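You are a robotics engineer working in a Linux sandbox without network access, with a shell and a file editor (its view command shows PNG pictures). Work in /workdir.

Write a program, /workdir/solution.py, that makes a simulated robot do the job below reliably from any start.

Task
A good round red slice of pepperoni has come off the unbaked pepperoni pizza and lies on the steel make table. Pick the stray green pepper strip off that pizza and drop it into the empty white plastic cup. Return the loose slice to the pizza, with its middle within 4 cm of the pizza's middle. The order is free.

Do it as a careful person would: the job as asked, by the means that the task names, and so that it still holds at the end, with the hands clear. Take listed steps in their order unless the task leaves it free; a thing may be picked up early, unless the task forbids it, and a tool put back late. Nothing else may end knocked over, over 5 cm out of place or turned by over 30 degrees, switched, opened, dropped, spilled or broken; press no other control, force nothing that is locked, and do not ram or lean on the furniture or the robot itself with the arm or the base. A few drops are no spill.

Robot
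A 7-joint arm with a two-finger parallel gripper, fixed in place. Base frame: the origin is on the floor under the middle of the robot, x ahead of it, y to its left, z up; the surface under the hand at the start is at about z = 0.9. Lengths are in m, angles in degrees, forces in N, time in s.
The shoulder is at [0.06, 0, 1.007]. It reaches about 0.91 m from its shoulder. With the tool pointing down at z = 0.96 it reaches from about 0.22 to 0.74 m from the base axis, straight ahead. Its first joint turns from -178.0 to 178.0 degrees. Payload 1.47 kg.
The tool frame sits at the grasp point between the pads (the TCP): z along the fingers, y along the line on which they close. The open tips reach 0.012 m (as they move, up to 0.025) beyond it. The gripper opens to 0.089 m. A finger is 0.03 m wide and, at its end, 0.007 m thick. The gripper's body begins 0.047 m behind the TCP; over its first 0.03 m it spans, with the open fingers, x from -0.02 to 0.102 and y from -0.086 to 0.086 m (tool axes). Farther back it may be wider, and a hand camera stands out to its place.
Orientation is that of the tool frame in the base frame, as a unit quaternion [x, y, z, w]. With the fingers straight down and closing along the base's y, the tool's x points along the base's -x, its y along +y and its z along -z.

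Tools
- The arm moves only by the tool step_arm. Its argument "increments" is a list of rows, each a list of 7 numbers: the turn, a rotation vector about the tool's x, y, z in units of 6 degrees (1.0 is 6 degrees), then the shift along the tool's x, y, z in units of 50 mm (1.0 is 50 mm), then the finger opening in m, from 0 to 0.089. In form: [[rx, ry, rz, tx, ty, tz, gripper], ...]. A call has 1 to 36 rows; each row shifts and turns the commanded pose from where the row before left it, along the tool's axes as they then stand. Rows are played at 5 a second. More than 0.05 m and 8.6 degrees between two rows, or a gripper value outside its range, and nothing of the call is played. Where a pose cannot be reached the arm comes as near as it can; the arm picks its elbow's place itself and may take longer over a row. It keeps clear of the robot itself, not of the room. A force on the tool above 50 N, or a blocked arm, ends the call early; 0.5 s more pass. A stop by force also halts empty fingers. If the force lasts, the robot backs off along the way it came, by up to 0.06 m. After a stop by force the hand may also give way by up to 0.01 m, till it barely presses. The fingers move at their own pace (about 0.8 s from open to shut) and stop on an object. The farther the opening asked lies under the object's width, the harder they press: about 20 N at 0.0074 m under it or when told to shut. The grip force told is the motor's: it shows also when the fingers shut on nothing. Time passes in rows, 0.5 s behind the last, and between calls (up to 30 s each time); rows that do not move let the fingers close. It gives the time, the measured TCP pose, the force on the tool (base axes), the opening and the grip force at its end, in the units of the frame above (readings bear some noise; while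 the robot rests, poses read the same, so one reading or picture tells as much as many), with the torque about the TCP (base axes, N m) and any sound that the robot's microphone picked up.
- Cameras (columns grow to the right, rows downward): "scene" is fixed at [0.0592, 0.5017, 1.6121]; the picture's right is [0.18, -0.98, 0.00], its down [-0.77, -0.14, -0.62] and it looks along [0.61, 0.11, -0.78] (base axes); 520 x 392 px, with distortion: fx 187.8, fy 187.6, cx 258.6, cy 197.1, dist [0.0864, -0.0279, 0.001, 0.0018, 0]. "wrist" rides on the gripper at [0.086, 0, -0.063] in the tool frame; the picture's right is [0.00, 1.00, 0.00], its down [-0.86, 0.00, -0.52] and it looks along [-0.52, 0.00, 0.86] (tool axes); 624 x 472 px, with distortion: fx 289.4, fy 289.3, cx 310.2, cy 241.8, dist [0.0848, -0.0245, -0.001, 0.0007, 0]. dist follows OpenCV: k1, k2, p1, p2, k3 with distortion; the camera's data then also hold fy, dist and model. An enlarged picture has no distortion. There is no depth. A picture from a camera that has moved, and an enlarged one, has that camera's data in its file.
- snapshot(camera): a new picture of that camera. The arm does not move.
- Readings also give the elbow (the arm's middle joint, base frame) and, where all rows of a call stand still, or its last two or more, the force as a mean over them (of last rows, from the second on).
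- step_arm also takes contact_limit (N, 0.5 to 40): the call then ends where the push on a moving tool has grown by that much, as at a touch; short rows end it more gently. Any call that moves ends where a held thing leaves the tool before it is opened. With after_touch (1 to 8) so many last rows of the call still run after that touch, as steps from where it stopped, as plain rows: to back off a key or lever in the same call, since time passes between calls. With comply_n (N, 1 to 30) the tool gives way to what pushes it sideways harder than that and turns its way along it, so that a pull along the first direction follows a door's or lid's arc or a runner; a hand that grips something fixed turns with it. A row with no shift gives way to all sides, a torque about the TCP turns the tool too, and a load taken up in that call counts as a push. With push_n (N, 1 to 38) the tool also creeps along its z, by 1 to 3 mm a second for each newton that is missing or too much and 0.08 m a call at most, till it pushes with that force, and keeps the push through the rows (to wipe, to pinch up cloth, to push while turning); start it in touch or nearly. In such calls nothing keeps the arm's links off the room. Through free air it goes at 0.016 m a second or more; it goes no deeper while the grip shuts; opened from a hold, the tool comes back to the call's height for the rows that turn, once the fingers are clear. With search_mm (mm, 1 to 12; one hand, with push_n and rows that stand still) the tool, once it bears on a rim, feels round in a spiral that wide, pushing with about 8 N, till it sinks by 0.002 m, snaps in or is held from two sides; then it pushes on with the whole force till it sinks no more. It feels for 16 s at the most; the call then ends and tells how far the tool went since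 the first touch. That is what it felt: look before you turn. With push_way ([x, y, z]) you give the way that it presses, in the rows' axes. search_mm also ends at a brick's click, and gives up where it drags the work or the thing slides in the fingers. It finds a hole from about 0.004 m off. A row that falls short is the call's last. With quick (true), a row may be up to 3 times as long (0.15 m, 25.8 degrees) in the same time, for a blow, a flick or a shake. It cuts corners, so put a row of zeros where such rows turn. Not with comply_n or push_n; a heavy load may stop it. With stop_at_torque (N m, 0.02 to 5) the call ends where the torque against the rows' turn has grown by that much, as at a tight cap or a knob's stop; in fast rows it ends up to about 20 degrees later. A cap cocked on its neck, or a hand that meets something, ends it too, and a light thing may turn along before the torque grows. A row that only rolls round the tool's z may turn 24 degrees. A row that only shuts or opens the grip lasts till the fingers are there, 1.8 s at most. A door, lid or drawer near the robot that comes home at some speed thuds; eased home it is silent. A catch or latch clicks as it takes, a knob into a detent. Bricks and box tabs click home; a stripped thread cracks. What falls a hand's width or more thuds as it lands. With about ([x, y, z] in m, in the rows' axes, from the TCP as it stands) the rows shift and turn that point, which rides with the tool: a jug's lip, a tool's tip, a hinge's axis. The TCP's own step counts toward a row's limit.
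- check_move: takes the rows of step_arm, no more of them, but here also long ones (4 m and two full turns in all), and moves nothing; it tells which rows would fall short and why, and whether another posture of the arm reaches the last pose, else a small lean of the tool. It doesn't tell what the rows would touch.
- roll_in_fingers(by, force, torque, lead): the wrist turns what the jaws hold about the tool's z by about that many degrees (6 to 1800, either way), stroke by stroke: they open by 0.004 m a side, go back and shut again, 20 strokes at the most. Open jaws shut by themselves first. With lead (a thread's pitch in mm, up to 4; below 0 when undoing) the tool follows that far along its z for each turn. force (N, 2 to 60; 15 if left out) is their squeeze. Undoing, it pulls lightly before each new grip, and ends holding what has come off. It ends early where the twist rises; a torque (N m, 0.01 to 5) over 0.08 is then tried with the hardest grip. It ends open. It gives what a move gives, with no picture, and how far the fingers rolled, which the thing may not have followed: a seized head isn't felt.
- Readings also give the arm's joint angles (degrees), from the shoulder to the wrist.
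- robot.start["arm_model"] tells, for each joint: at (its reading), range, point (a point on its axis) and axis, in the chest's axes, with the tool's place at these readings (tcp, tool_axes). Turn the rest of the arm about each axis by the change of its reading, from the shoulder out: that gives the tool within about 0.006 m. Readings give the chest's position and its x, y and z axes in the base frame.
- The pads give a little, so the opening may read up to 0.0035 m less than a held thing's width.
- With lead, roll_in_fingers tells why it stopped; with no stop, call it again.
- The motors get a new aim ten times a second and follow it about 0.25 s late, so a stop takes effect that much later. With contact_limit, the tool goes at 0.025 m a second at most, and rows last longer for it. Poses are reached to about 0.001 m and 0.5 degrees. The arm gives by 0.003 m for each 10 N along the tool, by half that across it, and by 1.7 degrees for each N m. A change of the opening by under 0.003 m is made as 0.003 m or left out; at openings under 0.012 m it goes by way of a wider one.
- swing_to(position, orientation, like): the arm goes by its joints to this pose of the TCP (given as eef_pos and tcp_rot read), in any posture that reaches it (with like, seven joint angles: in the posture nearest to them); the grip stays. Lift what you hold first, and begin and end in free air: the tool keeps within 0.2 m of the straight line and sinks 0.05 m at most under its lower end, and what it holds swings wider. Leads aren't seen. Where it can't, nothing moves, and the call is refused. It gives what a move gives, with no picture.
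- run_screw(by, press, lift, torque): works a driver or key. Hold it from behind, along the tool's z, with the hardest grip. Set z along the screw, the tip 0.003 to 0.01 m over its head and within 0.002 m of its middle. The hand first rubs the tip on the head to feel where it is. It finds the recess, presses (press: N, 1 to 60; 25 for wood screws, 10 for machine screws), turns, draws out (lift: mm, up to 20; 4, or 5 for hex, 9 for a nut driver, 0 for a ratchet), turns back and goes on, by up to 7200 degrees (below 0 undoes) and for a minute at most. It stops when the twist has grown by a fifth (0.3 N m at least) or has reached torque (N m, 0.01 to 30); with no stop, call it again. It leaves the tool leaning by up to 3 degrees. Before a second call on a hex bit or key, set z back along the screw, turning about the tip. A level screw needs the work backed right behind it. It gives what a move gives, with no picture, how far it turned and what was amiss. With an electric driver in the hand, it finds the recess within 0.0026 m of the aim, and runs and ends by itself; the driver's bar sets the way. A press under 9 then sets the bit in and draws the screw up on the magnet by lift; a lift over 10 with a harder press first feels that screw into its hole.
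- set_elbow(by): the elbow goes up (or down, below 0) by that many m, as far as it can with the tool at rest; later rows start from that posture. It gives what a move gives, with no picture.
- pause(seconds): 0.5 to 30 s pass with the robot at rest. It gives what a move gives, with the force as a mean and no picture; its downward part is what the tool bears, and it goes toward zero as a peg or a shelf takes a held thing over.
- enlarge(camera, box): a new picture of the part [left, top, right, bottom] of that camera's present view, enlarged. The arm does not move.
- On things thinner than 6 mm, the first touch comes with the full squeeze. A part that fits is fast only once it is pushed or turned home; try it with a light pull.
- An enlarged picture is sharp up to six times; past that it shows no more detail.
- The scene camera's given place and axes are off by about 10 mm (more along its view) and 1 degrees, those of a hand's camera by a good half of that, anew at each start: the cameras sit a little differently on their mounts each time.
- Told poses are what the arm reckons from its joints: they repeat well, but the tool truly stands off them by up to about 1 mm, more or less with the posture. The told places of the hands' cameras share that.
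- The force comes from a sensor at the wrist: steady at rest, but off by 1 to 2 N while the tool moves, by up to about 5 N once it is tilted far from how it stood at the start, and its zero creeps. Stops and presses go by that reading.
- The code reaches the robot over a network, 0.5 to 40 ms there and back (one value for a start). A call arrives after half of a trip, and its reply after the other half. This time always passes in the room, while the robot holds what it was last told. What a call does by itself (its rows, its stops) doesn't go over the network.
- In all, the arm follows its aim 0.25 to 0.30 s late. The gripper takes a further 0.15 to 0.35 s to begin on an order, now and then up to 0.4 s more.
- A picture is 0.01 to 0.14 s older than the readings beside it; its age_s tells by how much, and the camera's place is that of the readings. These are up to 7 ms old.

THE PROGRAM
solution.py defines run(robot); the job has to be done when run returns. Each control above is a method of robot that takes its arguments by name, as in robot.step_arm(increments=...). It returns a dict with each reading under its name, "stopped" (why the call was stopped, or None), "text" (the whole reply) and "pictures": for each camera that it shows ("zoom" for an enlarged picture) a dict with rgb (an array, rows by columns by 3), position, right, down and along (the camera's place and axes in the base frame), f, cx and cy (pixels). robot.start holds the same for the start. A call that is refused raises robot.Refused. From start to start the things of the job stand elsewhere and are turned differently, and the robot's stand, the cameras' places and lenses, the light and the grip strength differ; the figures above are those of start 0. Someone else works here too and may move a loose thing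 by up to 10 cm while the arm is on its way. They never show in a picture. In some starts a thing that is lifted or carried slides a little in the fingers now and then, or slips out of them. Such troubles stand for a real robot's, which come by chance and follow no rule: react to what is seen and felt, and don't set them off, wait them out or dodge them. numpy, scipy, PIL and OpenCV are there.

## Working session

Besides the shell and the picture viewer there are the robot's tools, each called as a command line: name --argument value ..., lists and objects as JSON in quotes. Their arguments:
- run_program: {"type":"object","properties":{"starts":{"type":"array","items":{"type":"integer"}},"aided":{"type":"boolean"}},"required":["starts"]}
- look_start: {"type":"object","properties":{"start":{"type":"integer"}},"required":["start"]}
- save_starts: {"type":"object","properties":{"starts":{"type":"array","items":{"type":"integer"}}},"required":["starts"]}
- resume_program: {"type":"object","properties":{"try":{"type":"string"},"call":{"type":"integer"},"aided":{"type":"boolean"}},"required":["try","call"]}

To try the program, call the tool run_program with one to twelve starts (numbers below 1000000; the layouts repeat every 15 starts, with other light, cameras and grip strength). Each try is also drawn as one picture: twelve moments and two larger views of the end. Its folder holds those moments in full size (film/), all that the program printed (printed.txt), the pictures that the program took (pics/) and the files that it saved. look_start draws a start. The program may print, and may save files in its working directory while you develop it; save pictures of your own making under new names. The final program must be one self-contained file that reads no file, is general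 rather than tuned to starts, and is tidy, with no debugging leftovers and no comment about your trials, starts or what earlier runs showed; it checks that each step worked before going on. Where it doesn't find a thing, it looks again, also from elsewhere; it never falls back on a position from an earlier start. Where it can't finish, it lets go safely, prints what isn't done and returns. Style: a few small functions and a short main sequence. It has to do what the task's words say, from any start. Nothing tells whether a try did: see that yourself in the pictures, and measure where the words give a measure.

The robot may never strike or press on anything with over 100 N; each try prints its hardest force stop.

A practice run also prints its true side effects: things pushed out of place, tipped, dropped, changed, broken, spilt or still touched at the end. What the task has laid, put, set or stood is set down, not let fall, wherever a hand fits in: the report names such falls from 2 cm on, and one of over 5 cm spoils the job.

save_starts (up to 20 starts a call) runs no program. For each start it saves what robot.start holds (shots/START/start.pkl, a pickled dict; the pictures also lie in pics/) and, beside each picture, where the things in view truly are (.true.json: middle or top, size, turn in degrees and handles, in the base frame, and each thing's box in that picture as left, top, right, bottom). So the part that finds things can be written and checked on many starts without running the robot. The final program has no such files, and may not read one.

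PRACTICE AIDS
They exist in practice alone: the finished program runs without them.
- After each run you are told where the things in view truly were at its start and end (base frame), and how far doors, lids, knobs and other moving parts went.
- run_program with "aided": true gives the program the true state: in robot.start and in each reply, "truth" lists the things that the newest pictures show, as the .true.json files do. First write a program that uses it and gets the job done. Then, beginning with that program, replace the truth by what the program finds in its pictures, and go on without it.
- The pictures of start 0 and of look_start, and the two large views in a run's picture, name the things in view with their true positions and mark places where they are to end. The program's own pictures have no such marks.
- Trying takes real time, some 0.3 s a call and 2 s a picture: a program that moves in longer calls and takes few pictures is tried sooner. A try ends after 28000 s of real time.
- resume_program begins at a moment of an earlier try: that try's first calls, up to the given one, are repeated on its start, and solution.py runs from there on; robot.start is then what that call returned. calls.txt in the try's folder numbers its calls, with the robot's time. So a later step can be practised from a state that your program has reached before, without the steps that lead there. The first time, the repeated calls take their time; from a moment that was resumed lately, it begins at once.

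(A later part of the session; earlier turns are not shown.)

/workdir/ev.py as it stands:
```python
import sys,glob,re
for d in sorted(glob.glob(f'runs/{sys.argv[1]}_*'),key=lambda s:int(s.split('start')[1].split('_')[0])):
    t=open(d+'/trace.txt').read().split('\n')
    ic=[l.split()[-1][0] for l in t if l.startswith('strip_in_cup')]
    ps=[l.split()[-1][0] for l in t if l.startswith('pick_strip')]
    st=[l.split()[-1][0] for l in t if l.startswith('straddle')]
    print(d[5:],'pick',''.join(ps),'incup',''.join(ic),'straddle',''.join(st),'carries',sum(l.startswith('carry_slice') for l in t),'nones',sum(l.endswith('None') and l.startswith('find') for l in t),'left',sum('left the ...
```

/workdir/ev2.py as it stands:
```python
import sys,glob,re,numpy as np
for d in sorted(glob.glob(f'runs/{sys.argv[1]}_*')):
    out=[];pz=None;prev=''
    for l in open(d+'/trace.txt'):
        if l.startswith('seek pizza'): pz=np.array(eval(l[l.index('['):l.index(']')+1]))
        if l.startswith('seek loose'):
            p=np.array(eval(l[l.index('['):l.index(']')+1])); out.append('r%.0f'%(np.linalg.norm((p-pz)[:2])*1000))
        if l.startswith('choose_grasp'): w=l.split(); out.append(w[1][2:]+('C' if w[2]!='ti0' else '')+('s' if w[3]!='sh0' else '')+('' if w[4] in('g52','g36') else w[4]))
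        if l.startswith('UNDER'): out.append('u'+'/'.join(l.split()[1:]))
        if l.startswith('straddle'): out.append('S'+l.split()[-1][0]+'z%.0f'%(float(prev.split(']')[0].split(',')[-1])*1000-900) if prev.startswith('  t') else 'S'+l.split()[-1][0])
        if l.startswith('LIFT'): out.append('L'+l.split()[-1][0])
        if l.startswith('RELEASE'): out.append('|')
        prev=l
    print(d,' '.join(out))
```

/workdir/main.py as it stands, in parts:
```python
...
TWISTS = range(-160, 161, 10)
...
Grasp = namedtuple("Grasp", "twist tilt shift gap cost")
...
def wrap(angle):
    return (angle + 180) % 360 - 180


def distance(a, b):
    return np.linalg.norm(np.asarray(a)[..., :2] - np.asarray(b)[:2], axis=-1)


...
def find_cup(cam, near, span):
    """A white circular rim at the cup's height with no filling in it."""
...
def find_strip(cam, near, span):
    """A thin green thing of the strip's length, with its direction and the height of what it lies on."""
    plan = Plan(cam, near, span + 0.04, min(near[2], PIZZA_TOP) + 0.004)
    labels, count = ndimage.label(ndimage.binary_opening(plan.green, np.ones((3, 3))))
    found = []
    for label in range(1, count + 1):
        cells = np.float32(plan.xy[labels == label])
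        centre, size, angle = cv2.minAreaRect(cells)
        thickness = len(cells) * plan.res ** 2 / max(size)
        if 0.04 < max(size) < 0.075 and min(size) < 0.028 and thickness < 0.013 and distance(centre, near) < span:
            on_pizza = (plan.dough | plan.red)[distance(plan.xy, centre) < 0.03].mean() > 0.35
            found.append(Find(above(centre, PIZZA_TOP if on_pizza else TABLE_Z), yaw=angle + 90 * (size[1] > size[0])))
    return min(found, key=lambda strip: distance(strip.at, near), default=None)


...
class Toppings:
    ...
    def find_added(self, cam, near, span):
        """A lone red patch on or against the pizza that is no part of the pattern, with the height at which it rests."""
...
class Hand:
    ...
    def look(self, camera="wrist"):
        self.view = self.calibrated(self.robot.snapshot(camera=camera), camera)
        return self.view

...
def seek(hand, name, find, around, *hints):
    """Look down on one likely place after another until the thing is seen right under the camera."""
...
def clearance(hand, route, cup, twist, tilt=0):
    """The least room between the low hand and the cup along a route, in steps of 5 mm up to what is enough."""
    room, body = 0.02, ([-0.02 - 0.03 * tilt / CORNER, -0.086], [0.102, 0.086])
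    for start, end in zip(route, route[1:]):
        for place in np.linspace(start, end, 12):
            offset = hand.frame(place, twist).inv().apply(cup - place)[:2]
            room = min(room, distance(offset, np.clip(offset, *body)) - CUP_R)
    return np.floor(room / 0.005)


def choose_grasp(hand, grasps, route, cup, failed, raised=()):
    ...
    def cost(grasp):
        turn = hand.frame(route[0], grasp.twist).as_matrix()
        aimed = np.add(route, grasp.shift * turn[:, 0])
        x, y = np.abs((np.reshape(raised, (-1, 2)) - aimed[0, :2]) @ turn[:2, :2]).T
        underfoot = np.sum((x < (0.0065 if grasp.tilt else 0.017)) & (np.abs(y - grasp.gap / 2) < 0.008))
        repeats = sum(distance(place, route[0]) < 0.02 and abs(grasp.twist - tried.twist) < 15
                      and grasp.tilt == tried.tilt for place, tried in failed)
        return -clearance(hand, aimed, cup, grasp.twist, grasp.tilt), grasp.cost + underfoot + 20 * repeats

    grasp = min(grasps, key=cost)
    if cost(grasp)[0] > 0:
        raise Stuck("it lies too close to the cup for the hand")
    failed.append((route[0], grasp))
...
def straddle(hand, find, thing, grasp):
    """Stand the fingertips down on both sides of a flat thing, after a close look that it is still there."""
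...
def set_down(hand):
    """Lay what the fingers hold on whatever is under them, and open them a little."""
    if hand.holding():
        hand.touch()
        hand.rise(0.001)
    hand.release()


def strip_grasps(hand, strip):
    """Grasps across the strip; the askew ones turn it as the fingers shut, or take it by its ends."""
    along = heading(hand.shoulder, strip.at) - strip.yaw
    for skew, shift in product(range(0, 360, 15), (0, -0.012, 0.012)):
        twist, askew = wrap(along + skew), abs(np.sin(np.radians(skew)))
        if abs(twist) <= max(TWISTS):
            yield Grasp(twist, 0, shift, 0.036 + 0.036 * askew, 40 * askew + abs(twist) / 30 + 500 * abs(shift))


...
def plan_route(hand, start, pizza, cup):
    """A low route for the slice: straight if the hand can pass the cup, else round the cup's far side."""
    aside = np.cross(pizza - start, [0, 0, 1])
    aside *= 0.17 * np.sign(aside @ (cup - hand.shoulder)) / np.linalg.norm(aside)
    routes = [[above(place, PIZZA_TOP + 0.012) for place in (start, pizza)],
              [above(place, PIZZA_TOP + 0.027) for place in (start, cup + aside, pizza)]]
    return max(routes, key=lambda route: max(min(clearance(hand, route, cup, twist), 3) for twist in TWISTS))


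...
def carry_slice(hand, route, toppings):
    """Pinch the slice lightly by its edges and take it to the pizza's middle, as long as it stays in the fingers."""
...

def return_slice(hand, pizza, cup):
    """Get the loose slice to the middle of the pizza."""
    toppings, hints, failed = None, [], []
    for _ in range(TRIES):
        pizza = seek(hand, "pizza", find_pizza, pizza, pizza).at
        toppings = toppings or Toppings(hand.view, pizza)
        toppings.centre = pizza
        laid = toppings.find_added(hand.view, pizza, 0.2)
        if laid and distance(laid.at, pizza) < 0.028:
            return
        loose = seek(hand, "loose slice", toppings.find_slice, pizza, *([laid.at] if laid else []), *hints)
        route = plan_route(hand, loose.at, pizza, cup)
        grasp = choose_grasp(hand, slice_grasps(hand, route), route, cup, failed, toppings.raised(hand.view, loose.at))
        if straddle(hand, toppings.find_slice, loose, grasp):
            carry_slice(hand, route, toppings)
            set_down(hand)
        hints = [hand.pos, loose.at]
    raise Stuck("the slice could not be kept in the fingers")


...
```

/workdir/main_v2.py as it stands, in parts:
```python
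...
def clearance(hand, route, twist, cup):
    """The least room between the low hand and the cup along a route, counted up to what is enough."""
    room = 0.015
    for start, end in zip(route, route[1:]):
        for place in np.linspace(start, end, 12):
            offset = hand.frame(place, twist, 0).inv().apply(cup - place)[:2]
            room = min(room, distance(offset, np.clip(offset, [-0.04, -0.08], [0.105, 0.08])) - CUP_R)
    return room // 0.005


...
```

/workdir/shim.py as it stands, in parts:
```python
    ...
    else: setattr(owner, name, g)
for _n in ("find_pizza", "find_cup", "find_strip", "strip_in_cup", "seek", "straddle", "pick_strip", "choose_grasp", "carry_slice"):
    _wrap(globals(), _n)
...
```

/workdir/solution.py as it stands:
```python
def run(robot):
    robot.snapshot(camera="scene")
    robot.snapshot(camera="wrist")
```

resume_program --try "019_start21" --call 103 --aided true

```text
start 21: the program ran to its end; ended at 204 s after 2 calls; force stops 0; side effects: pepper is still touched; picture: runs/020_start21/film.png
truly, at the start (base frame, m): green pepper strip middle [0.204, 0.402, 0.916], turned -51.0 degrees; cheese cup middle [0.696, 0.294, 0.945], turned 83.0 degrees; pepperoni slice middle [0.53, 0.182, 0.901], turned 17.0 degrees; unbaked pepperoni pizza middle [0.208, 0.477, 0.909], turned 20.0 degrees; pizza screen middle [0.208, 0.477, 0.902], turned -45.0 degrees
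truly, at the end (base frame, m): green pepper strip middle [0.652, 0.277, 0.904], turned -175.0 degrees; cheese cup middle [0.696, 0.212, 0.945], turned 81.0 degrees; pepperoni slice middle [0.53, 0.182, 0.901], turned 17.0 degrees; unbaked pepperoni pizza middle [0.207, 0.476, 0.909], turned 19.0 degrees; takeaway wing box middle [0.686, 0.021, 0.92], turned -45.0 degrees; takeaway wing box lid middle [0.685, 0.021, 0.958], turned to -0.0 degrees (shut 0.0, open 150.0); ticket print button middle [0.89, 0.41, 0.966], slid to -0.0 (shut 0.0, open 0.002); infrared thermometer middle [0.517, 0.555, 0.916], turned 155.0 degrees; infrared thermometer button middle [0.526, 0.574, 0.935], slid to -0.0 (shut 0.0, open 0.002); pizza saver middle [0.759, 0.649, 0.917], turned -49.0 degrees; pizza saver middle [0.717, 0.688, 0.917], turned -78.0 degrees; ticket printer lid middle [0.958, 0.534, 1.04], turned to -0.0 degrees (shut 0.0, open 88.0); pizza saver middle [0.798, 0.69, 0.917], turned 66.0 degrees
truly, parts that move: make table right drawer slides from 0 (shut) to 343 (open) mm: 0 at the start, 0 to 0 on the way, 0 at the end; infrared thermometer button slides from 0 (shut) to 2 (open) mm: -0 at the start, -0 to -0 on the way, -0 at the end; takeaway wing box lid turns from 0 (shut) to 150 (open) degrees: -0 at the start, -0 to -0 on the way, -0 at the end; ticket print button slides from 0 (shut) to 2 (open) mm: -0 at the start, -0 to -0 on the way, -0 at the end; ticket printer lid turns from 0 (shut) to 88 (open) degrees: -0 at the start, -0 to -0 on the way, -0 at the end; pizza box lid turns from 0 (shut) to 115 (open) degrees: -0 at the start, -0 to -0 on the way, -0 at the end
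```

resume_program --try "019_start21" --call 101 --aided true

```text
start 21: the program ran to its end; ended at 201 s after 2 calls; force stops 0; side effects: none; picture: runs/021_start21/film.png
truly, at the start (base frame, m): green pepper strip middle [0.204, 0.402, 0.916], turned -51.0 degrees; cheese cup middle [0.696, 0.294, 0.945], turned 83.0 degrees; pepperoni slice middle [0.53, 0.182, 0.901], turned 17.0 degrees; unbaked pepperoni pizza middle [0.208, 0.477, 0.909], turned 20.0 degrees; pizza screen middle [0.208, 0.477, 0.902], turned -45.0 degrees
truly, at the end (base frame, m): green pepper strip middle [0.64, 0.277, 0.904], turned -134.0 degrees; cheese cup middle [0.696, 0.212, 0.945], turned 81.0 degrees; pepperoni slice middle [0.53, 0.182, 0.901], turned 17.0 degrees; unbaked pepperoni pizza middle [0.207, 0.476, 0.909], turned 19.0 degrees; takeaway wing box middle [0.686, 0.021, 0.92], turned -45.0 degrees; takeaway wing box lid middle [0.685, 0.021, 0.958], turned to -0.0 degrees (shut 0.0, open 150.0); ticket print button middle [0.89, 0.41, 0.966], slid to -0.0 (shut 0.0, open 0.002); infrared thermometer middle [0.517, 0.555, 0.916], turned 155.0 degrees; infrared thermometer button middle [0.526, 0.574, 0.935], slid to -0.0 (shut 0.0, open 0.002); pizza saver middle [0.759, 0.649, 0.917], turned -49.0 degrees; pizza saver middle [0.717, 0.688, 0.917], turned -78.0 degrees; ticket printer lid middle [0.958, 0.534, 1.04], turned to -0.0 degrees (shut 0.0, open 88.0); pizza saver middle [0.798, 0.69, 0.917], turned 66.0 degrees
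truly, parts that move: make table right drawer slides from 0 (shut) to 343 (open) mm: 0 at the start, 0 to 0 on the way, 0 at the end; infrared thermometer button slides from 0 (shut) to 2 (open) mm: -0 at the start, -0 to -0 on the way, -0 at the end; takeaway wing box lid turns from 0 (shut) to 150 (open) degrees: -0 at the start, -0 to -0 on the way, -0 at the end; ticket print button slides from 0 (shut) to 2 (open) mm: -0 at the start, -0 to -0 on the way, -0 at the end; ticket printer lid turns from 0 (shut) to 88 (open) degrees: -0 at the start, -0 to -0 on the way, -0 at the end; pizza box lid turns from 0 (shut) to 115 (open) degrees: -0 at the start, -0 to -0 on the way, -0 at the end
```

resume_program --try "019_start21" --call 102 --aided true

```text
start 21: the program ran to its end; ended at 202 s after 2 calls; force stops 0; side effects: pepper is still touched; picture: runs/022_start21/film.png
truly, at the start (base frame, m): green pepper strip middle [0.204, 0.402, 0.916], turned -51.0 degrees; cheese cup middle [0.696, 0.294, 0.945], turned 83.0 degrees; pepperoni slice middle [0.53, 0.182, 0.901], turned 17.0 degrees; unbaked pepperoni pizza middle [0.208, 0.477, 0.909], turned 20.0 degrees; pizza screen middle [0.208, 0.477, 0.902], turned -45.0 degrees
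truly, at the end (base frame, m): green pepper strip middle [0.652, 0.277, 0.904], turned -175.0 degrees; cheese cup middle [0.696, 0.212, 0.945], turned 81.0 degrees; pepperoni slice middle [0.53, 0.182, 0.901], turned 17.0 degrees; unbaked pepperoni pizza middle [0.207, 0.476, 0.909], turned 19.0 degrees; takeaway wing box middle [0.686, 0.021, 0.92], turned -45.0 degrees; takeaway wing box lid middle [0.685, 0.021, 0.958], turned to -0.0 degrees (shut 0.0, open 150.0); ticket print button middle [0.89, 0.41, 0.966], slid to -0.0 (shut 0.0, open 0.002); infrared thermometer middle [0.517, 0.555, 0.916], turned 155.0 degrees; infrared thermometer button middle [0.526, 0.574, 0.935], slid to -0.0 (shut 0.0, open 0.002); pizza saver middle [0.759, 0.649, 0.917], turned -49.0 degrees; pizza saver middle [0.717, 0.688, 0.917], turned -78.0 degrees; ticket printer lid middle [0.958, 0.534, 1.04], turned to -0.0 degrees (shut 0.0, open 88.0); pizza saver middle [0.798, 0.69, 0.917], turned 66.0 degrees
truly, parts that move: takeaway wing box lid turns from 0 (shut) to 150 (open) degrees: -0 at the start, -0 to -0 on the way, -0 at the end; ticket print button slides from 0 (shut) to 2 (open) mm: -0 at the start, -0 to -0 on the way, -0 at the end; infrared thermometer button slides from 0 (shut) to 2 (open) mm: -0 at the start, -0 to -0 on the way, -0 at the end; ticket printer lid turns from 0 (shut) to 88 (open) degrees: -0 at the start, -0 to -0 on the way, -0 at the end
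```

```bash
cd /workdir && python3 - <<'E'
s=open('main.py').read()
def rep(a,b):
    global s
    assert s.count(a)==1,a
    s=s.replace(a,b)
rep('0.04 < max(size) < 0.075','0.04 < max(size) < 0.085')
rep('''    """The least room between the low hand and the cup along a route, in steps of 5 mm up to what is enough."""''',
'''    """The least room between the low hand and the cup along a route, up to what is enough."""''')
rep('''    return np.floor(room / 0.005)
''','''    return room
''')
rep('''        return -clearance(hand, aimed, cup, grasp.twist, grasp.tilt), grasp.cost + underfoot + 20 * repeats

    grasp = min(grasps, key=cost)
    if cost(grasp)[0] > 0:
''','''        room = clearance(hand, aimed, cup, grasp.twist, grasp.tilt)
        return room < 0.002, grasp.cost + underfoot + 20 * repeats - 2000 * room

    grasp = min(grasps, key=cost)
    if cost(grasp)[0]:
''')
rep('''    for skew, shift in product(range(0, 360, 15), (0, -0.012, 0.012)):
        twist, askew = wrap(along + skew), abs(np.sin(np.radians(skew)))
        if abs(twist) <= max(TWISTS):
            yield Grasp(twist, 0, shift, 0.036 + 0.036 * askew, 40 * askew + abs(twist) / 30 + 500 * abs(shift))
''','''    for end, skew, shift in product((0, 180), range(-75, 91, 15), (0, -0.012, 0.012)):
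        twist, gap = wrap(along + end + skew), 0.036 + 0.036 * abs(np.sin(np.radians(skew)))
        if abs(twist) <= max(TWISTS):
            yield Grasp(twist, 0, shift, gap, skew ** 2 / 60 + abs(twist) / 30 + 800 * abs(shift))
''')
rep('max(min(clearance(hand, route, cup, twist), 3) for twist in TWISTS))','max(min(clearance(hand, route, cup, twist), 0.015) for twist in TWISTS))')
rep('''def return_slice(hand, pizza, cup):''','''def cup_in_way(hand, route, cup, earlier):
    """Whether the cup has shifted into the route since an earlier picture of the fixed camera."""
    before, after = find_cup(earlier, cup, 0.06), find_cup(hand.look("scene"), cup, 0.16)
    if not (before and after) or distance(before.at, after.at) < 0.02:
        return False
    return clearance(hand, route, cup + after.at - before.at, hand.twist, hand.tilt) < 0.01


def return_slice(hand, pizza, cup):''')
rep('''        toppings.centre = pizza
        laid = toppings.find_added(hand.view, pizza, 0.2)
        if laid and distance(laid.at, pizza) < 0.028:
            return
''','''        toppings.centre = pizza
        laid = toppings.find_added(hand.view, pizza, 0.2)
        if laid and distance(laid.at, pizza) < 0.028:
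            return
        scene = hand.look("scene")
''')
rep('''        if straddle(hand, toppings.find_slice, loose, grasp):
            carry_slice(hand, route, toppings)
            set_down(hand)
        hints = [hand.pos, loose.at]
''','''        astride = straddle(hand, toppings.find_slice, loose, grasp)
        if astride and not cup_in_way(hand, route, cup, scene):
            carry_slice(hand, route, toppings)
            set_down(hand)
            hints = [hand.pos, loose.at]
        else:
            cup, hints = seek(hand, "cup", find_cup, pizza, cup).at, [loose.at]
''')
open('main.py','w').write(s)
E
sed -i 's/"choose_grasp", "carry_slice")/"choose_grasp", "carry_slice", "cup_in_way")/' shim.py
cat main.py shim.py > solution.py; python3 -c "import solution"
```

```text
(no output)
```

run_program --starts '[32,33,34,35,36,37,38,39,40,41,42,43]'

```text
start 32: the program ran to its end; ended at 103 s after 55 calls; force stops 0; side effects: none; picture: runs/023_start32/film.png
truly, at the start (base frame, m): green pepper strip middle [0.324, 0.348, 0.916], turned -51.0 degrees; cheese cup middle [0.622, 0.27, 0.945], turned 151.0 degrees; pepperoni slice middle [0.571, 0.141, 0.901], turned 23.0 degrees; unbaked pepperoni pizza middle [0.327, 0.422, 0.909], turned 20.0 degrees
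truly, at the end (base frame, m): cheese cup middle [0.622, 0.27, 0.945], turned 151.0 degrees; pepperoni slice middle [0.328, 0.422, 0.916], turned 63.0 degrees; unbaked pepperoni pizza middle [0.327, 0.422, 0.909], turned 20.0 degrees; pizza screen middle [0.327, 0.422, 0.902], turned -45.0 degrees; make table right drawer middle [0.326, 0.397, 0.764], slid to 0.0 (shut 0.0, open 0.343); infrared thermometer middle [0.637, 0.5, 0.916], turned 155.0 degrees; infrared thermometer button middle [0.646, 0.519, 0.935], slid to -0.0 (shut 0.0, open 0.002)
truly, parts that move: make table right drawer slides from 0 (shut) to 343 (open) mm: 0 at the start, 0 to 0 on the way, 0 at the end; infrared thermometer button slides from 0 (shut) to 2 (open) mm: -0 at the start, -0 to -0 on the way, -0 at the end; takeaway wing box lid turns from 0 (shut) to 150 (open) degrees: -0 at the start, -0 to -0 on the way, -0 at the end; ticket printer lid turns from 0 (shut) to 88 (open) degrees: -0 at the start, -0 to -0 on the way, -0 at the end

start 33: the program ran to its end; ended at 92 s after 54 calls; force stops 0; side effects: none; picture: runs/023_start33/film.png
truly, at the start (base frame, m): green pepper strip middle [0.175, 0.497, 0.916], turned -51.0 degrees; cheese cup middle [0.576, 0.483, 0.945], turned -178.0 degrees; pepperoni slice middle [0.399, 0.405, 0.901], turned -38.0 degrees; unbaked pepperoni pizza middle [0.178, 0.571, 0.909], turned 20.0 degrees
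truly, at the end (base frame, m): cheese cup middle [0.576, 0.483, 0.945], turned -178.0 degrees; pepperoni slice middle [0.177, 0.571, 0.916], turned -10.0 degrees; unbaked pepperoni pizza middle [0.178, 0.571, 0.909], turned 20.0 degrees; pizza screen middle [0.178, 0.571, 0.902], turned -45.0 degrees; infrared thermometer middle [0.487, 0.649, 0.916], turned 155.0 degrees; infrared thermometer button middle [0.496, 0.668, 0.935], slid to -0.0 (shut 0.0, open 0.002); make table right drawer middle [0.326, 0.397, 0.764], slid to 0.0 (shut 0.0, open 0.343)
truly, parts that move: make table right drawer slides from 0 (shut) to 343 (open) mm: 0 at the start, 0 to 0 on the way, 0 at the end; infrared thermometer button slides from 0 (shut) to 2 (open) mm: -0 at the start, -0 to -0 on the way, -0 at the end; ticket print button slides from 0 (shut) to 2 (open) mm: -0 at the start, -0 to -0 on the way, -0 at the end; ticket printer lid turns from 0 (shut) to 88 (open) degrees: -0 at the start, -0 to -0 on the way, -0 at the end; make table left drawer slides from 0 (shut) to 343 (open) mm: 0 at the start, 0 to 0 on the way, 0 at the end

start 34: the program ran to its end; ended at 129 s after 73 calls; force stops 0; side effects: none; picture: runs/023_start34/film.png
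truly, at the start (base frame, m): green pepper strip middle [0.263, 0.461, 0.916], turned -51.0 degrees; cheese cup middle [0.551, 0.292, 0.945], turned 12.0 degrees; pepperoni slice middle [0.524, 0.145, 0.901], turned 23.0 degrees; unbaked pepperoni pizza middle [0.266, 0.535, 0.909], turned 20.0 degrees; pizza screen middle [0.266, 0.535, 0.902], turned -45.0 degrees
truly, at the end (base frame, m): cheese cup middle [0.551, 0.292, 0.945], turned 12.0 degrees; pepperoni slice middle [0.265, 0.533, 0.916], turned 72.0 degrees; unbaked pepperoni pizza middle [0.265, 0.534, 0.909], turned 19.0 degrees; pizza screen middle [0.266, 0.535, 0.902], turned -45.0 degrees; make table right drawer middle [0.326, 0.397, 0.764], slid to 0.0 (shut 0.0, open 0.343); infrared thermometer middle [0.576, 0.613, 0.916], turned 155.0 degrees; infrared thermometer button middle [0.585, 0.632, 0.935], slid to -0.0 (shut 0.0, open 0.002)
truly, parts that move: make table right drawer slides from 0 (shut) to 343 (open) mm: 0 at the start, 0 to 0 on the way, 0 at the end; infrared thermometer button slides from 0 (shut) to 2 (open) mm: -0 at the start, -0 to -0 on the way, -0 at the end; takeaway wing box lid turns from 0 (shut) to 150 (open) degrees: -0 at the start, -0 to -0 on the way, -0 at the end

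start 35: the program ran to its end; ended at 100 s after 54 calls; force stops 0; side effects: none; picture: runs/023_start35/film.png
truly, at the start (base frame, m): green pepper strip middle [0.218, 0.453, 0.916], turned -51.0 degrees; cheese cup middle [0.619, 0.282, 0.945], turned -111.0 degrees; pepperoni slice middle [0.463, 0.149, 0.901], turned 114.0 degrees; unbaked pepperoni pizza middle [0.222, 0.528, 0.909], turned 20.0 degrees; pizza screen middle [0.222, 0.528, 0.902], turned -45.0 degrees
truly, at the end (base frame, m): cheese cup middle [0.619, 0.282, 0.945], turned -111.0 degrees; pepperoni slice middle [0.22, 0.525, 0.916], turned 167.0 degrees; unbaked pepperoni pizza middle [0.222, 0.527, 0.909], turned 20.0 degrees; pizza screen middle [0.222, 0.528, 0.902], turned -45.0 degrees; infrared thermometer middle [0.531, 0.605, 0.916], turned 155.0 degrees; infrared thermometer button middle [0.54, 0.624, 0.935], slid to -0.0 (shut 0.0, open 0.002); make table right drawer middle [0.361, 0.361, 0.764], slid to 0.0 (shut 0.0, open 0.343)
truly, parts that move: infrared thermometer button slides from 0 (shut) to 2 (open) mm: -0 at the start, -0 to -0 on the way, -0 at the end; make table right drawer slides from 0 (shut) to 343 (open) mm: 0 at the start, 0 to 0 on the way, 0 at the end; takeaway wing box lid turns from 0 (shut) to 150 (open) degrees: -0 at the start, -0 to -0 on the way, -0 at the end; ticket print button slides from 0 (shut) to 2 (open) mm: -0 at the start, -0 to -0 on the way, -0 at the end; make table left drawer slides from 0 (shut) to 343 (open) mm: 0 at the start, 0 to 0 on the way, 0 at the end; pizza box lid turns from 0 (shut) to 115 (open) degrees: -0 at the start, -0 to -0 on the way, -0 at the end; ticket printer lid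 turns from 0 (shut) to 88 (open) degrees: -0 at the start, -0 to -0 on the way, -0 at the end

start 36: the program ran to its end; ended at 102 s after 56 calls; force stops 0; side effects: none; picture: runs/023_start36/film.png
truly, at the start (base frame, m): green pepper strip middle [0.204, 0.402, 0.916], turned -51.0 degrees; cheese cup middle [0.696, 0.294, 0.945], turned 83.0 degrees; pepperoni slice middle [0.53, 0.182, 0.901], turned 17.0 degrees; unbaked pepperoni pizza middle [0.208, 0.477, 0.909], turned 20.0 degrees
truly, at the end (base frame, m): cheese cup middle [0.696, 0.294, 0.945], turned 83.0 degrees; pepperoni slice middle [0.207, 0.479, 0.916], turned 68.0 degrees; unbaked pepperoni pizza middle [0.207, 0.476, 0.909], turned 19.0 degrees; pizza screen middle [0.208, 0.477, 0.902], turned -45.0 degrees; make table right drawer middle [0.326, 0.397, 0.764], slid to 0.0 (shut 0.0, open 0.343); infrared thermometer middle [0.517, 0.555, 0.916], turned 155.0 degrees; infrared thermometer button middle [0.526, 0.574, 0.935], slid to -0.0 (shut 0.0, open 0.002)
truly, parts that move: make table right drawer slides from 0 (shut) to 343 (open) mm: 0 at the start, 0 to 0 on the way, 0 at the end; infrared thermometer button slides from 0 (shut) to 2 (open) mm: -0 at the start, -0 to -0 on the way, -0 at the end; ticket print button slides from 0 (shut) to 2 (open) mm: -0 at the start, -0 to -0 on the way, -0 at the end; takeaway wing box lid turns from 0 (shut) to 150 (open) degrees: -0 at the start, -0 to -0 on the way, -0 at the end; ticket printer lid turns from 0 (shut) to 88 (open) degrees: -0 at the start, -0 to -0 on the way, -0 at the end; pizza box lid turns from 0 (shut) to 115 (open) degrees: -0 at the start, -0 to -0 on the way, -0 at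 the end; make table left drawer slides from 0 (shut) to 343 (open) mm: 0 at the start, 0 to 0 on the way, 0 at the end

start 37: the program ran to its end; ended at 98 s after 54 calls; force stops 0; side effects: none; picture: runs/023_start37/film.png
truly, at the start (base frame, m): green pepper strip middle [0.321, 0.421, 0.916], turned -51.0 degrees; cheese cup middle [0.51, 0.146, 0.945], turned -138.0 degrees; pepperoni slice middle [0.582, 0.271, 0.901], turned 12.0 degrees; unbaked pepperoni pizza middle [0.325, 0.496, 0.909], turned 20.0 degrees
truly, at the end (base frame, m): cheese cup middle [0.51, 0.146, 0.945], turned -138.0 degrees; pepperoni slice middle [0.323, 0.493, 0.916], turned 46.0 degrees; unbaked pepperoni pizza middle [0.323, 0.494, 0.909], turned 19.0 degrees; pizza screen middle [0.325, 0.496, 0.902], turned -45.0 degrees; infrared thermometer middle [0.634, 0.573, 0.916], turned 155.0 degrees; infrared thermometer button middle [0.643, 0.592, 0.935], slid to -0.0 (shut 0.0, open 0.002)
truly, parts that move: make table right drawer slides from 0 (shut) to 343 (open) mm: 0 at the start, 0 to 0 on the way, 0 at the end; infrared thermometer button slides from 0 (shut) to 2 (open) mm: -0 at the start, -0 to -0 on the way, -0 at the end; takeaway wing box lid turns from 0 (shut) to 150 (open) degrees: -0 at the start, -0 to -0 on the way, -0 at the end; ticket print button slides from 0 (shut) to 2 (open) mm: -0 at the start, -0 to -0 on the way, -0 at the end

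start 38: the program ran to its end; ended at 97 s after 54 calls; force stops 0; side effects: none; picture: runs/023_start38/film.png
truly, at the start (base frame, m): green pepper strip middle [0.258, 0.343, 0.916], turned -51.0 degrees; cheese cup middle [0.675, 0.221, 0.945], turned -18.0 degrees; pepperoni slice middle [0.496, 0.085, 0.901], turned 110.0 degrees; unbaked pepperoni pizza middle [0.261, 0.418, 0.909], turned 20.0 degrees; takeaway wing box lid middle [0.65, -0.015, 0.958], turned to -0.0 degrees (shut 0.0, open 150.0); pizza screen middle [0.261, 0.418, 0.902], turned -45.0 degrees; infrared thermometer middle [0.57, 0.496, 0.916], turned 155.0 degrees; infrared thermometer button middle [0.579, 0.515, 0.935], slid to -0.0 (shut 0.0, open 0.002); takeaway wing box middle [0.651, -0.014, 0.92], turned -45.0 degrees
truly, at the end (base frame, m): cheese cup middle [0.675, 0.221, 0.945], turned -18.0 degrees; pepperoni slice middle [0.26, 0.417, 0.916], turned 162.0 degrees; unbaked pepperoni pizza middle [0.26, 0.417, 0.909], turned 20.0 degrees; pizza screen middle [0.261, 0.418, 0.902], turned -45.0 degrees; infrared thermometer middle [0.57, 0.496, 0.916], turned 155.0 degrees; infrared thermometer button middle [0.579, 0.515, 0.935], slid to -0.0 (shut 0.0, open 0.002)
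truly, parts that move: takeaway wing box lid turns from 0 (shut) to 150 (open) degrees: -0 at the start, -0 to -0 on the way, -0 at the end; infrared thermometer button slides from 0 (shut) to 2 (open) mm: -0 at the start, -0 to -0 on the way, -0 at the end; ticket print button slides from 0 (shut) to 2 (open) mm: -0 at the start, -0 to -0 on the way, -0 at the end; ticket printer lid turns from 0 (shut) to 88 (open) degrees: -0 at the start, -0 to -0 on the way, -0 at the end

start 39: the program ran to its end; ended at 131 s after 74 calls; force stops 0; side effects: none; picture: runs/023_start39/film.png
truly, at the start (base frame, m): green pepper strip middle [0.288, 0.384, 0.916], turned -51.0 degrees; cheese cup middle [0.644, 0.213, 0.945], turned -98.0 degrees; pepperoni slice middle [0.478, 0.06, 0.901], turned 65.0 degrees; unbaked pepperoni pizza middle [0.291, 0.458, 0.909], turned 20.0 degrees; pizza screen middle [0.291, 0.458, 0.902], turned -45.0 degrees
truly, at the end (base frame, m): cheese cup middle [0.644, 0.213, 0.945], turned -98.0 degrees; pepperoni slice middle [0.289, 0.458, 0.916], turned 126.0 degrees; unbaked pepperoni pizza middle [0.291, 0.458, 0.909], turned 20.0 degrees; pizza screen middle [0.291, 0.458, 0.902], turned -45.0 degrees; infrared thermometer middle [0.6, 0.536, 0.916], turned 155.0 degrees; infrared thermometer button middle [0.609, 0.555, 0.935], slid to -0.0 (shut 0.0, open 0.002)
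truly, parts that move: make table right drawer slides from 0 (shut) to 343 (open) mm: 0 at the start, 0 to 0 on the way, 0 at the end; infrared thermometer button slides from 0 (shut) to 2 (open) mm: -0 at the start, -0 to -0 on the way, -0 at the end; takeaway wing box lid turns from 0 (shut) to 150 (open) degrees: -0 at the start, -0 to -0 on the way, -0 at the end; ticket print button slides from 0 (shut) to 2 (open) mm: -0 at the start, -0 to -0 on the way, -0 at the end; ticket printer lid turns from 0 (shut) to 88 (open) degrees: -0 at the start, -0 to -0 on the way, -0 at the end

start 40: the program ran to its end; ended at 96 s after 54 calls; force stops 0; side effects: none; picture: runs/023_start40/film.png
truly, at the start (base frame, m): green pepper strip middle [0.323, 0.419, 0.916], turned -51.0 degrees; cheese cup middle [0.746, 0.304, 0.945], turned 8.0 degrees; pepperoni slice middle [0.571, 0.183, 0.901], turned 106.0 degrees; unbaked pepperoni pizza middle [0.326, 0.494, 0.909], turned 20.0 degrees
truly, at the end (base frame, m): cheese cup middle [0.746, 0.304, 0.945], turned 8.0 degrees; pepperoni slice middle [0.329, 0.493, 0.916], turned 149.0 degrees; unbaked pepperoni pizza middle [0.326, 0.494, 0.909], turned 20.0 degrees; pizza screen middle [0.326, 0.494, 0.902], turned -45.0 degrees; infrared thermometer middle [0.636, 0.572, 0.916], turned 155.0 degrees; infrared thermometer button middle [0.645, 0.591, 0.935], slid to -0.0 (shut 0.0, open 0.002)
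truly, parts that move: make table right drawer slides from 0 (shut) to 343 (open) mm: 0 at the start, 0 to 0 on the way, 0 at the end; infrared thermometer button slides from 0 (shut) to 2 (open) mm: -0 at the start, -0 to -0 on the way, -0 at the end; takeaway wing box lid turns from 0 (shut) to 150 (open) degrees: -0 at the start, -0 to -0 on the way, -0 at the end; ticket print button slides from 0 (shut) to 2 (open) mm: -0 at the start, -0 to -0 on the way, -0 at the end; probe thermometer button slides from 0 (shut) to 2 (open) mm: -0 at the start, -0 to -0 on the way, -0 at the end

start 41: the program ran to its end; ended at 97 s after 57 calls; force stops 0; side effects: none; picture: runs/023_start41/film.png
truly, at the start (base frame, m): green pepper strip middle [0.167, 0.365, 0.916], turned -51.0 degrees; cheese cup middle [0.396, 0.273, 0.945], turned -152.0 degrees; pepperoni slice middle [0.525, 0.165, 0.901], turned -160.0 degrees; unbaked pepperoni pizza middle [0.17, 0.439, 0.909], turned 20.0 degrees; takeaway wing box lid middle [0.65, -0.015, 0.958], turned to -0.0 degrees (shut 0.0, open 150.0); takeaway wing box middle [0.651, -0.014, 0.92], turned -45.0 degrees
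truly, at the end (base frame, m): cheese cup middle [0.396, 0.273, 0.945], turned -152.0 degrees; pepperoni slice middle [0.174, 0.44, 0.916], turned -103.0 degrees; unbaked pepperoni pizza middle [0.17, 0.439, 0.909], turned 20.0 degrees; pizza screen middle [0.17, 0.439, 0.902], turned -45.0 degrees; make table right drawer middle [0.29, 0.361, 0.764], slid to 0.0 (shut 0.0, open 0.343); infrared thermometer middle [0.48, 0.517, 0.916], turned 155.0 degrees; infrared thermometer button middle [0.488, 0.536, 0.935], slid to -0.0 (shut 0.0, open 0.002)
truly, parts that move: takeaway wing box lid turns from 0 (shut) to 150 (open) degrees: -0 at the start, -0 to -0 on the way, -0 at the end; make table right drawer slides from 0 (shut) to 343 (open) mm: 0 at the start, 0 to 0 on the way, 0 at the end; infrared thermometer button slides from 0 (shut) to 2 (open) mm: -0 at the start, -0 to -0 on the way, -0 at the end; ticket print button slides from 0 (shut) to 2 (open) mm: -0 at the start, -0 to -0 on the way, -0 at the end; ticket printer lid turns from 0 (shut) to 88 (open) degrees: -0 at the start, -0 to -0 on the way, -0 at the end; make table left drawer slides from 0 (shut) to 343 (open) mm: 0 at the start, 0 to 0 on the way, 0 at the end

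start 42: the program ran to its end; ended at 100 s after 54 calls; force stops 0; side effects: none; picture: runs/023_start42/film.png
truly, at the start (base frame, m): green pepper strip middle [0.224, 0.377, 0.916], turned -51.0 degrees; cheese cup middle [0.539, 0.125, 0.945], turned -133.0 degrees; pepperoni slice middle [0.461, 0.248, 0.901], turned 127.0 degrees; unbaked pepperoni pizza middle [0.228, 0.451, 0.909], turned 20.0 degrees
truly, at the end (base frame, m): cheese cup middle [0.539, 0.125, 0.945], turned -133.0 degrees; pepperoni slice middle [0.226, 0.451, 0.916], turned 165.0 degrees; unbaked pepperoni pizza middle [0.227, 0.451, 0.909], turned 20.0 degrees; pizza screen middle [0.228, 0.451, 0.902], turned -45.0 degrees; make table right drawer middle [0.29, 0.361, 0.764], slid to 0.0 (shut 0.0, open 0.343); infrared thermometer middle [0.537, 0.529, 0.916], turned 155.0 degrees; infrared thermometer button middle [0.546, 0.548, 0.935], slid to -0.0 (shut 0.0, open 0.002)
truly, parts that move: make table right drawer slides from 0 (shut) to 343 (open) mm: 0 at the start, 0 to 0 on the way, 0 at the end; infrared thermometer button slides from 0 (shut) to 2 (open) mm: -0 at the start, -0 to -0 on the way, -0 at the end; takeaway wing box lid turns from 0 (shut) to 150 (open) degrees: -0 at the start, -0 to -0 on the way, -0 at the end; ticket print button slides from 0 (shut) to 2 (open) mm: -0 at the start, -0 to -0 on the way, -0 at the end

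start 43: the program ran to its end; ended at 179 s after 102 calls; force stops 0; side effects: none; picture: runs/023_start43/film.png
truly, at the start (base frame, m): green pepper strip middle [0.157, 0.515, 0.916], turned -51.0 degrees; cheese cup middle [0.496, 0.482, 0.945], turned 25.0 degrees; pepperoni slice middle [0.323, 0.247, 0.901], turned -28.0 degrees; unbaked pepperoni pizza middle [0.16, 0.589, 0.909], turned 20.0 degrees
truly, at the end (base frame, m): cheese cup middle [0.497, 0.483, 0.945], turned 25.0 degrees; pepperoni slice middle [0.163, 0.586, 0.916], turned 12.0 degrees; unbaked pepperoni pizza middle [0.16, 0.589, 0.909], turned 20.0 degrees; pizza screen middle [0.16, 0.589, 0.902], turned -45.0 degrees; make table right drawer middle [0.29, 0.432, 0.764], slid to 0.0 (shut 0.0, open 0.343); infrared thermometer middle [0.47, 0.667, 0.916], turned 155.0 degrees; infrared thermometer button middle [0.478, 0.686, 0.935], slid to -0.0 (shut 0.0, open 0.002)
truly, parts that move: infrared thermometer button slides from 0 (shut) to 2 (open) mm: -0 at the start, -0 to -0 on the way, -0 at the end; make table right drawer slides from 0 (shut) to 343 (open) mm: 0 at the start, 0 to 0 on the way, 0 at the end; ticket print button slides from 0 (shut) to 2 (open) mm: -0 at the start, -0 to -0 on the way, -0 at the end; ticket printer lid turns from 0 (shut) to 88 (open) degrees: -0 at the start, -0 to -0 on the way, -0 at the end; takeaway wing box lid turns from 0 (shut) to 150 (open) degrees: -0 at the start, -0 to -0 on the way, -0 at the end; make table left drawer slides from 0 (shut) to 343 (open) mm: 0 at the start, 0 to 0 on the way, 0 at the end; pizza box lid turns from 0 (shut) to 115 (open) degrees: -0 at the start, -0 to -0 on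 the way, -0 at the end
```

```bash
cd /workdir && python3 ev.py 023; for s in 32 33 34 35 36 37 38 39 40 41 42 43; do echo -n "$s: "; grep -B2 cup_in_way runs/023_start$s/trace.txt | tr '\n' ' ' | sed 's/find_cup//g; s/, 0.99//g; s/y0//g'; echo; done; python3 ev2.py 023; sed -n '/strip_in_cup  True/,$p' runs/023_start43/trace.txt | cut -c1-125
```

```text
023_start32 pick T incup T straddle TT carries 1 nones 2 left 0 
023_start33 pick T incup T straddle TT carries 1 nones 2 left 0 
023_start34 pick T incup T straddle TTT carries 2 nones 1 left 0 
023_start35 pick T incup T straddle TT carries 1 nones 1 left 0 
023_start36 pick T incup T straddle TT carries 1 nones 2 left 0 
023_start37 pick T incup T straddle TT carries 1 nones 1 left 0 
023_start38 pick T incup T straddle TT carries 1 nones 2 left 0 
023_start39 pick TT incup FT straddle TTT carries 1 nones 1 left 0 
023_start40 pick T incup T straddle TT carries 1 nones 1 left 0 
023_start41 pick T incup T straddle TT carries 1 nones 3 left 0 
023_start42 pick T incup T straddle TT carries 1 nones 2 left 0 
023_start43 pick TT incup FT straddle TTT carries 1 nones 5 left 0 
32:   [0.591, 0.282] s0.45    [0.643, 0.286] s0.68  cup_in_way  False 
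33:   [0.572, 0.452] s0.85    [0.571, 0.452] s0.84  cup_in_way  False 
34:   [0.561, 0.28] s0.71    [0.559, 0.28] s0.79  cup_in_way  False --   [0.559, 0.282] s0.69    [0.621, 0.215] s0.40  cup_in_way  False 
35:   [0.614, 0.312] s0.64    [0.602, 0.3] s0.61  cup_in_way  False 
36:   [0.714, 0.337] s0.65    [0.715, 0.338] s0.64  cup_in_way  False 
37:   [0.505, 0.157] s0.88    [0.504, 0.156] s0.79  cup_in_way  False 
38:   [0.66, 0.232] s0.84    [0.66, 0.232] s0.84  cup_in_way  False 
39:   [0.645, 0.232] s0.88    [0.645, 0.233] s0.85  cup_in_way  False 
40:   [0.74, 0.291] s0.87    [0.739, 0.291] s0.88  cup_in_way  False 
41:   [0.406, 0.302] s0.82    [0.407, 0.299] s0.85  cup_in_way  False 
42:   [0.539, 0.113] s0.80    [0.655, 0.105] s0.54  cup_in_way  False 
43:   [0.512, 0.503] s0.68    [0.511, 0.502] s0.69  cup_in_way  False 
runs/023_start32 -77 STz15 r370 160 STz-2
runs/023_start33 -52 STz15 r277 -90 STz-1
runs/023_start34 -62 STz15 r467 160s STz-1 r126 -70 STz10
runs/023_start35 -58 STz15 r448 -100 STz-1
runs/023_start36 -59 STz15 r435 -120 STz-1
runs/023_start37 -72 STz15 r342 -80 STz-2
runs/023_start38 -69 STz15 r406 -110 STz-1
runs/023_start39 -70 STz15 -86 STz1 r440 -110 STz-1
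runs/023_start40 -71 STz15 r396 -110 STz-1
runs/023_start41 -55 STz15 r446 10 STz-2
runs/023_start42 -62 STz14 r310 -110 STz-2
runs/023_start43 -50 STz15 -60s STz0 r377 -70 STz-1
strip_in_cup  True
  t133 n10 [0.1582, 0.5561, 1.0998] tw0 l31 g88.7/89.0 f0.0 Fz-0.5 
find_pizza  [0.164, 0.586, 0.915] s0.83 y0
seek pizza [0.164, 0.586, 0.915] s0.83 y0
find_added  None
find_slice  [0.327, 0.262, 0.9] s1.00 y0
find_slice  [0.326, 0.25, 0.9] s1.00 y0
  t137 n10 [0.3043, 0.2401, 1.0994] tw0 l31 g88.7/89.0 f0.1 Fz-0.6 
find_slice  [0.323, 0.244, 0.9] s0.93 y0
seek loose slice [0.323, 0.244, 0.9] s0.93 y0
choose_grasp  tw-70 ti0 sh0 g52
  t140 n11 [0.3215, 0.2437, 1.0287] tw-70 l0 g88.7/89.0 f0.0 Fz0.1 
  t142 n1 [0.3215, 0.2437, 1.0287] tw-70 l0 g51.9/52.0 f0.1 Fz0.0 
  t147 n4 [0.3214, 0.2439, 0.9189] tw-70 l0 g51.9/52.0 f0.0 Fz0.1 
find_slice  [0.324, 0.245, 0.9] s0.92 y0
  t148 n1 [0.3232, 0.2448, 0.919] tw-70 l0 g51.9/52.0 f0.1 Fz-0.1 
  t148 n1 [0.3232, 0.2448, 0.9191] tw-70 l0 g51.9/52.0 f0.0 Fz0.0 
  t158 n57 [0.3231, 0.2454, 0.8986] tw-70 l0 g51.9/52.0 f0.1 Fz-0.1 stopped in row 7: the force on the tool 
straddle  True
find_cup  [0.512, 0.503, 0.99] s0.68 y0
find_cup  [0.511, 0.502, 0.99] s0.69 y0
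cup_in_way  False
  t160 n1 [0.3236, 0.2451, 0.9003] tw-70 l0 g40.3/40.0 f0.9 Fz0.2 stopped in row 1: the held thing left th
  t162 n6 [0.3233, 0.2451, 0.9271] tw-70 l0 g40.3/40.0 f0.9 Fz-0.2 
  t166 n19 [0.164, 0.5856, 0.9266] tw-70 l0 g40.0/40.0 f1.5 Fz0.1 
carry_slice  None
  t168 n1 [0.1644, 0.5856, 0.9197] tw-70 l0 g40.0/40.0 f1.6 Fz0.1 
  t172 n57 [0.1645, 0.5856, 0.9145] tw-70 l0 g40.3/40.0 f1.9 Fz0.9 stopped in row 15: the force on the tool
  t172 n1 [0.1645, 0.5855, 0.9153] tw-70 l0 g40.3/40.0 f1.7 Fz0.1 
  t174 n1 [0.1644, 0.5856, 0.9153] tw-70 l0 g51.9/52.3 f0.1 Fz0.0 
  t175 n4 [0.1633, 0.5854, 1.0298] tw-70 l0 g51.9/52.3 f0.0 Fz0.0 
  t178 n11 [0.1575, 0.5553, 1.0997] tw0 l31 g51.9/52.3 f0.0 Fz-0.5 
  t179 n1 [0.1577, 0.5554, 1.0997] tw0 l31 g88.7/89.0 f0.0 Fz-0.4 
find_pizza  [0.163, 0.585, 0.915] s0.82 y0
seek pizza [0.163, 0.585, 0.915] s0.82 y0
find_added  [0.164, 0.582, 0.915] s0.96 y0
```

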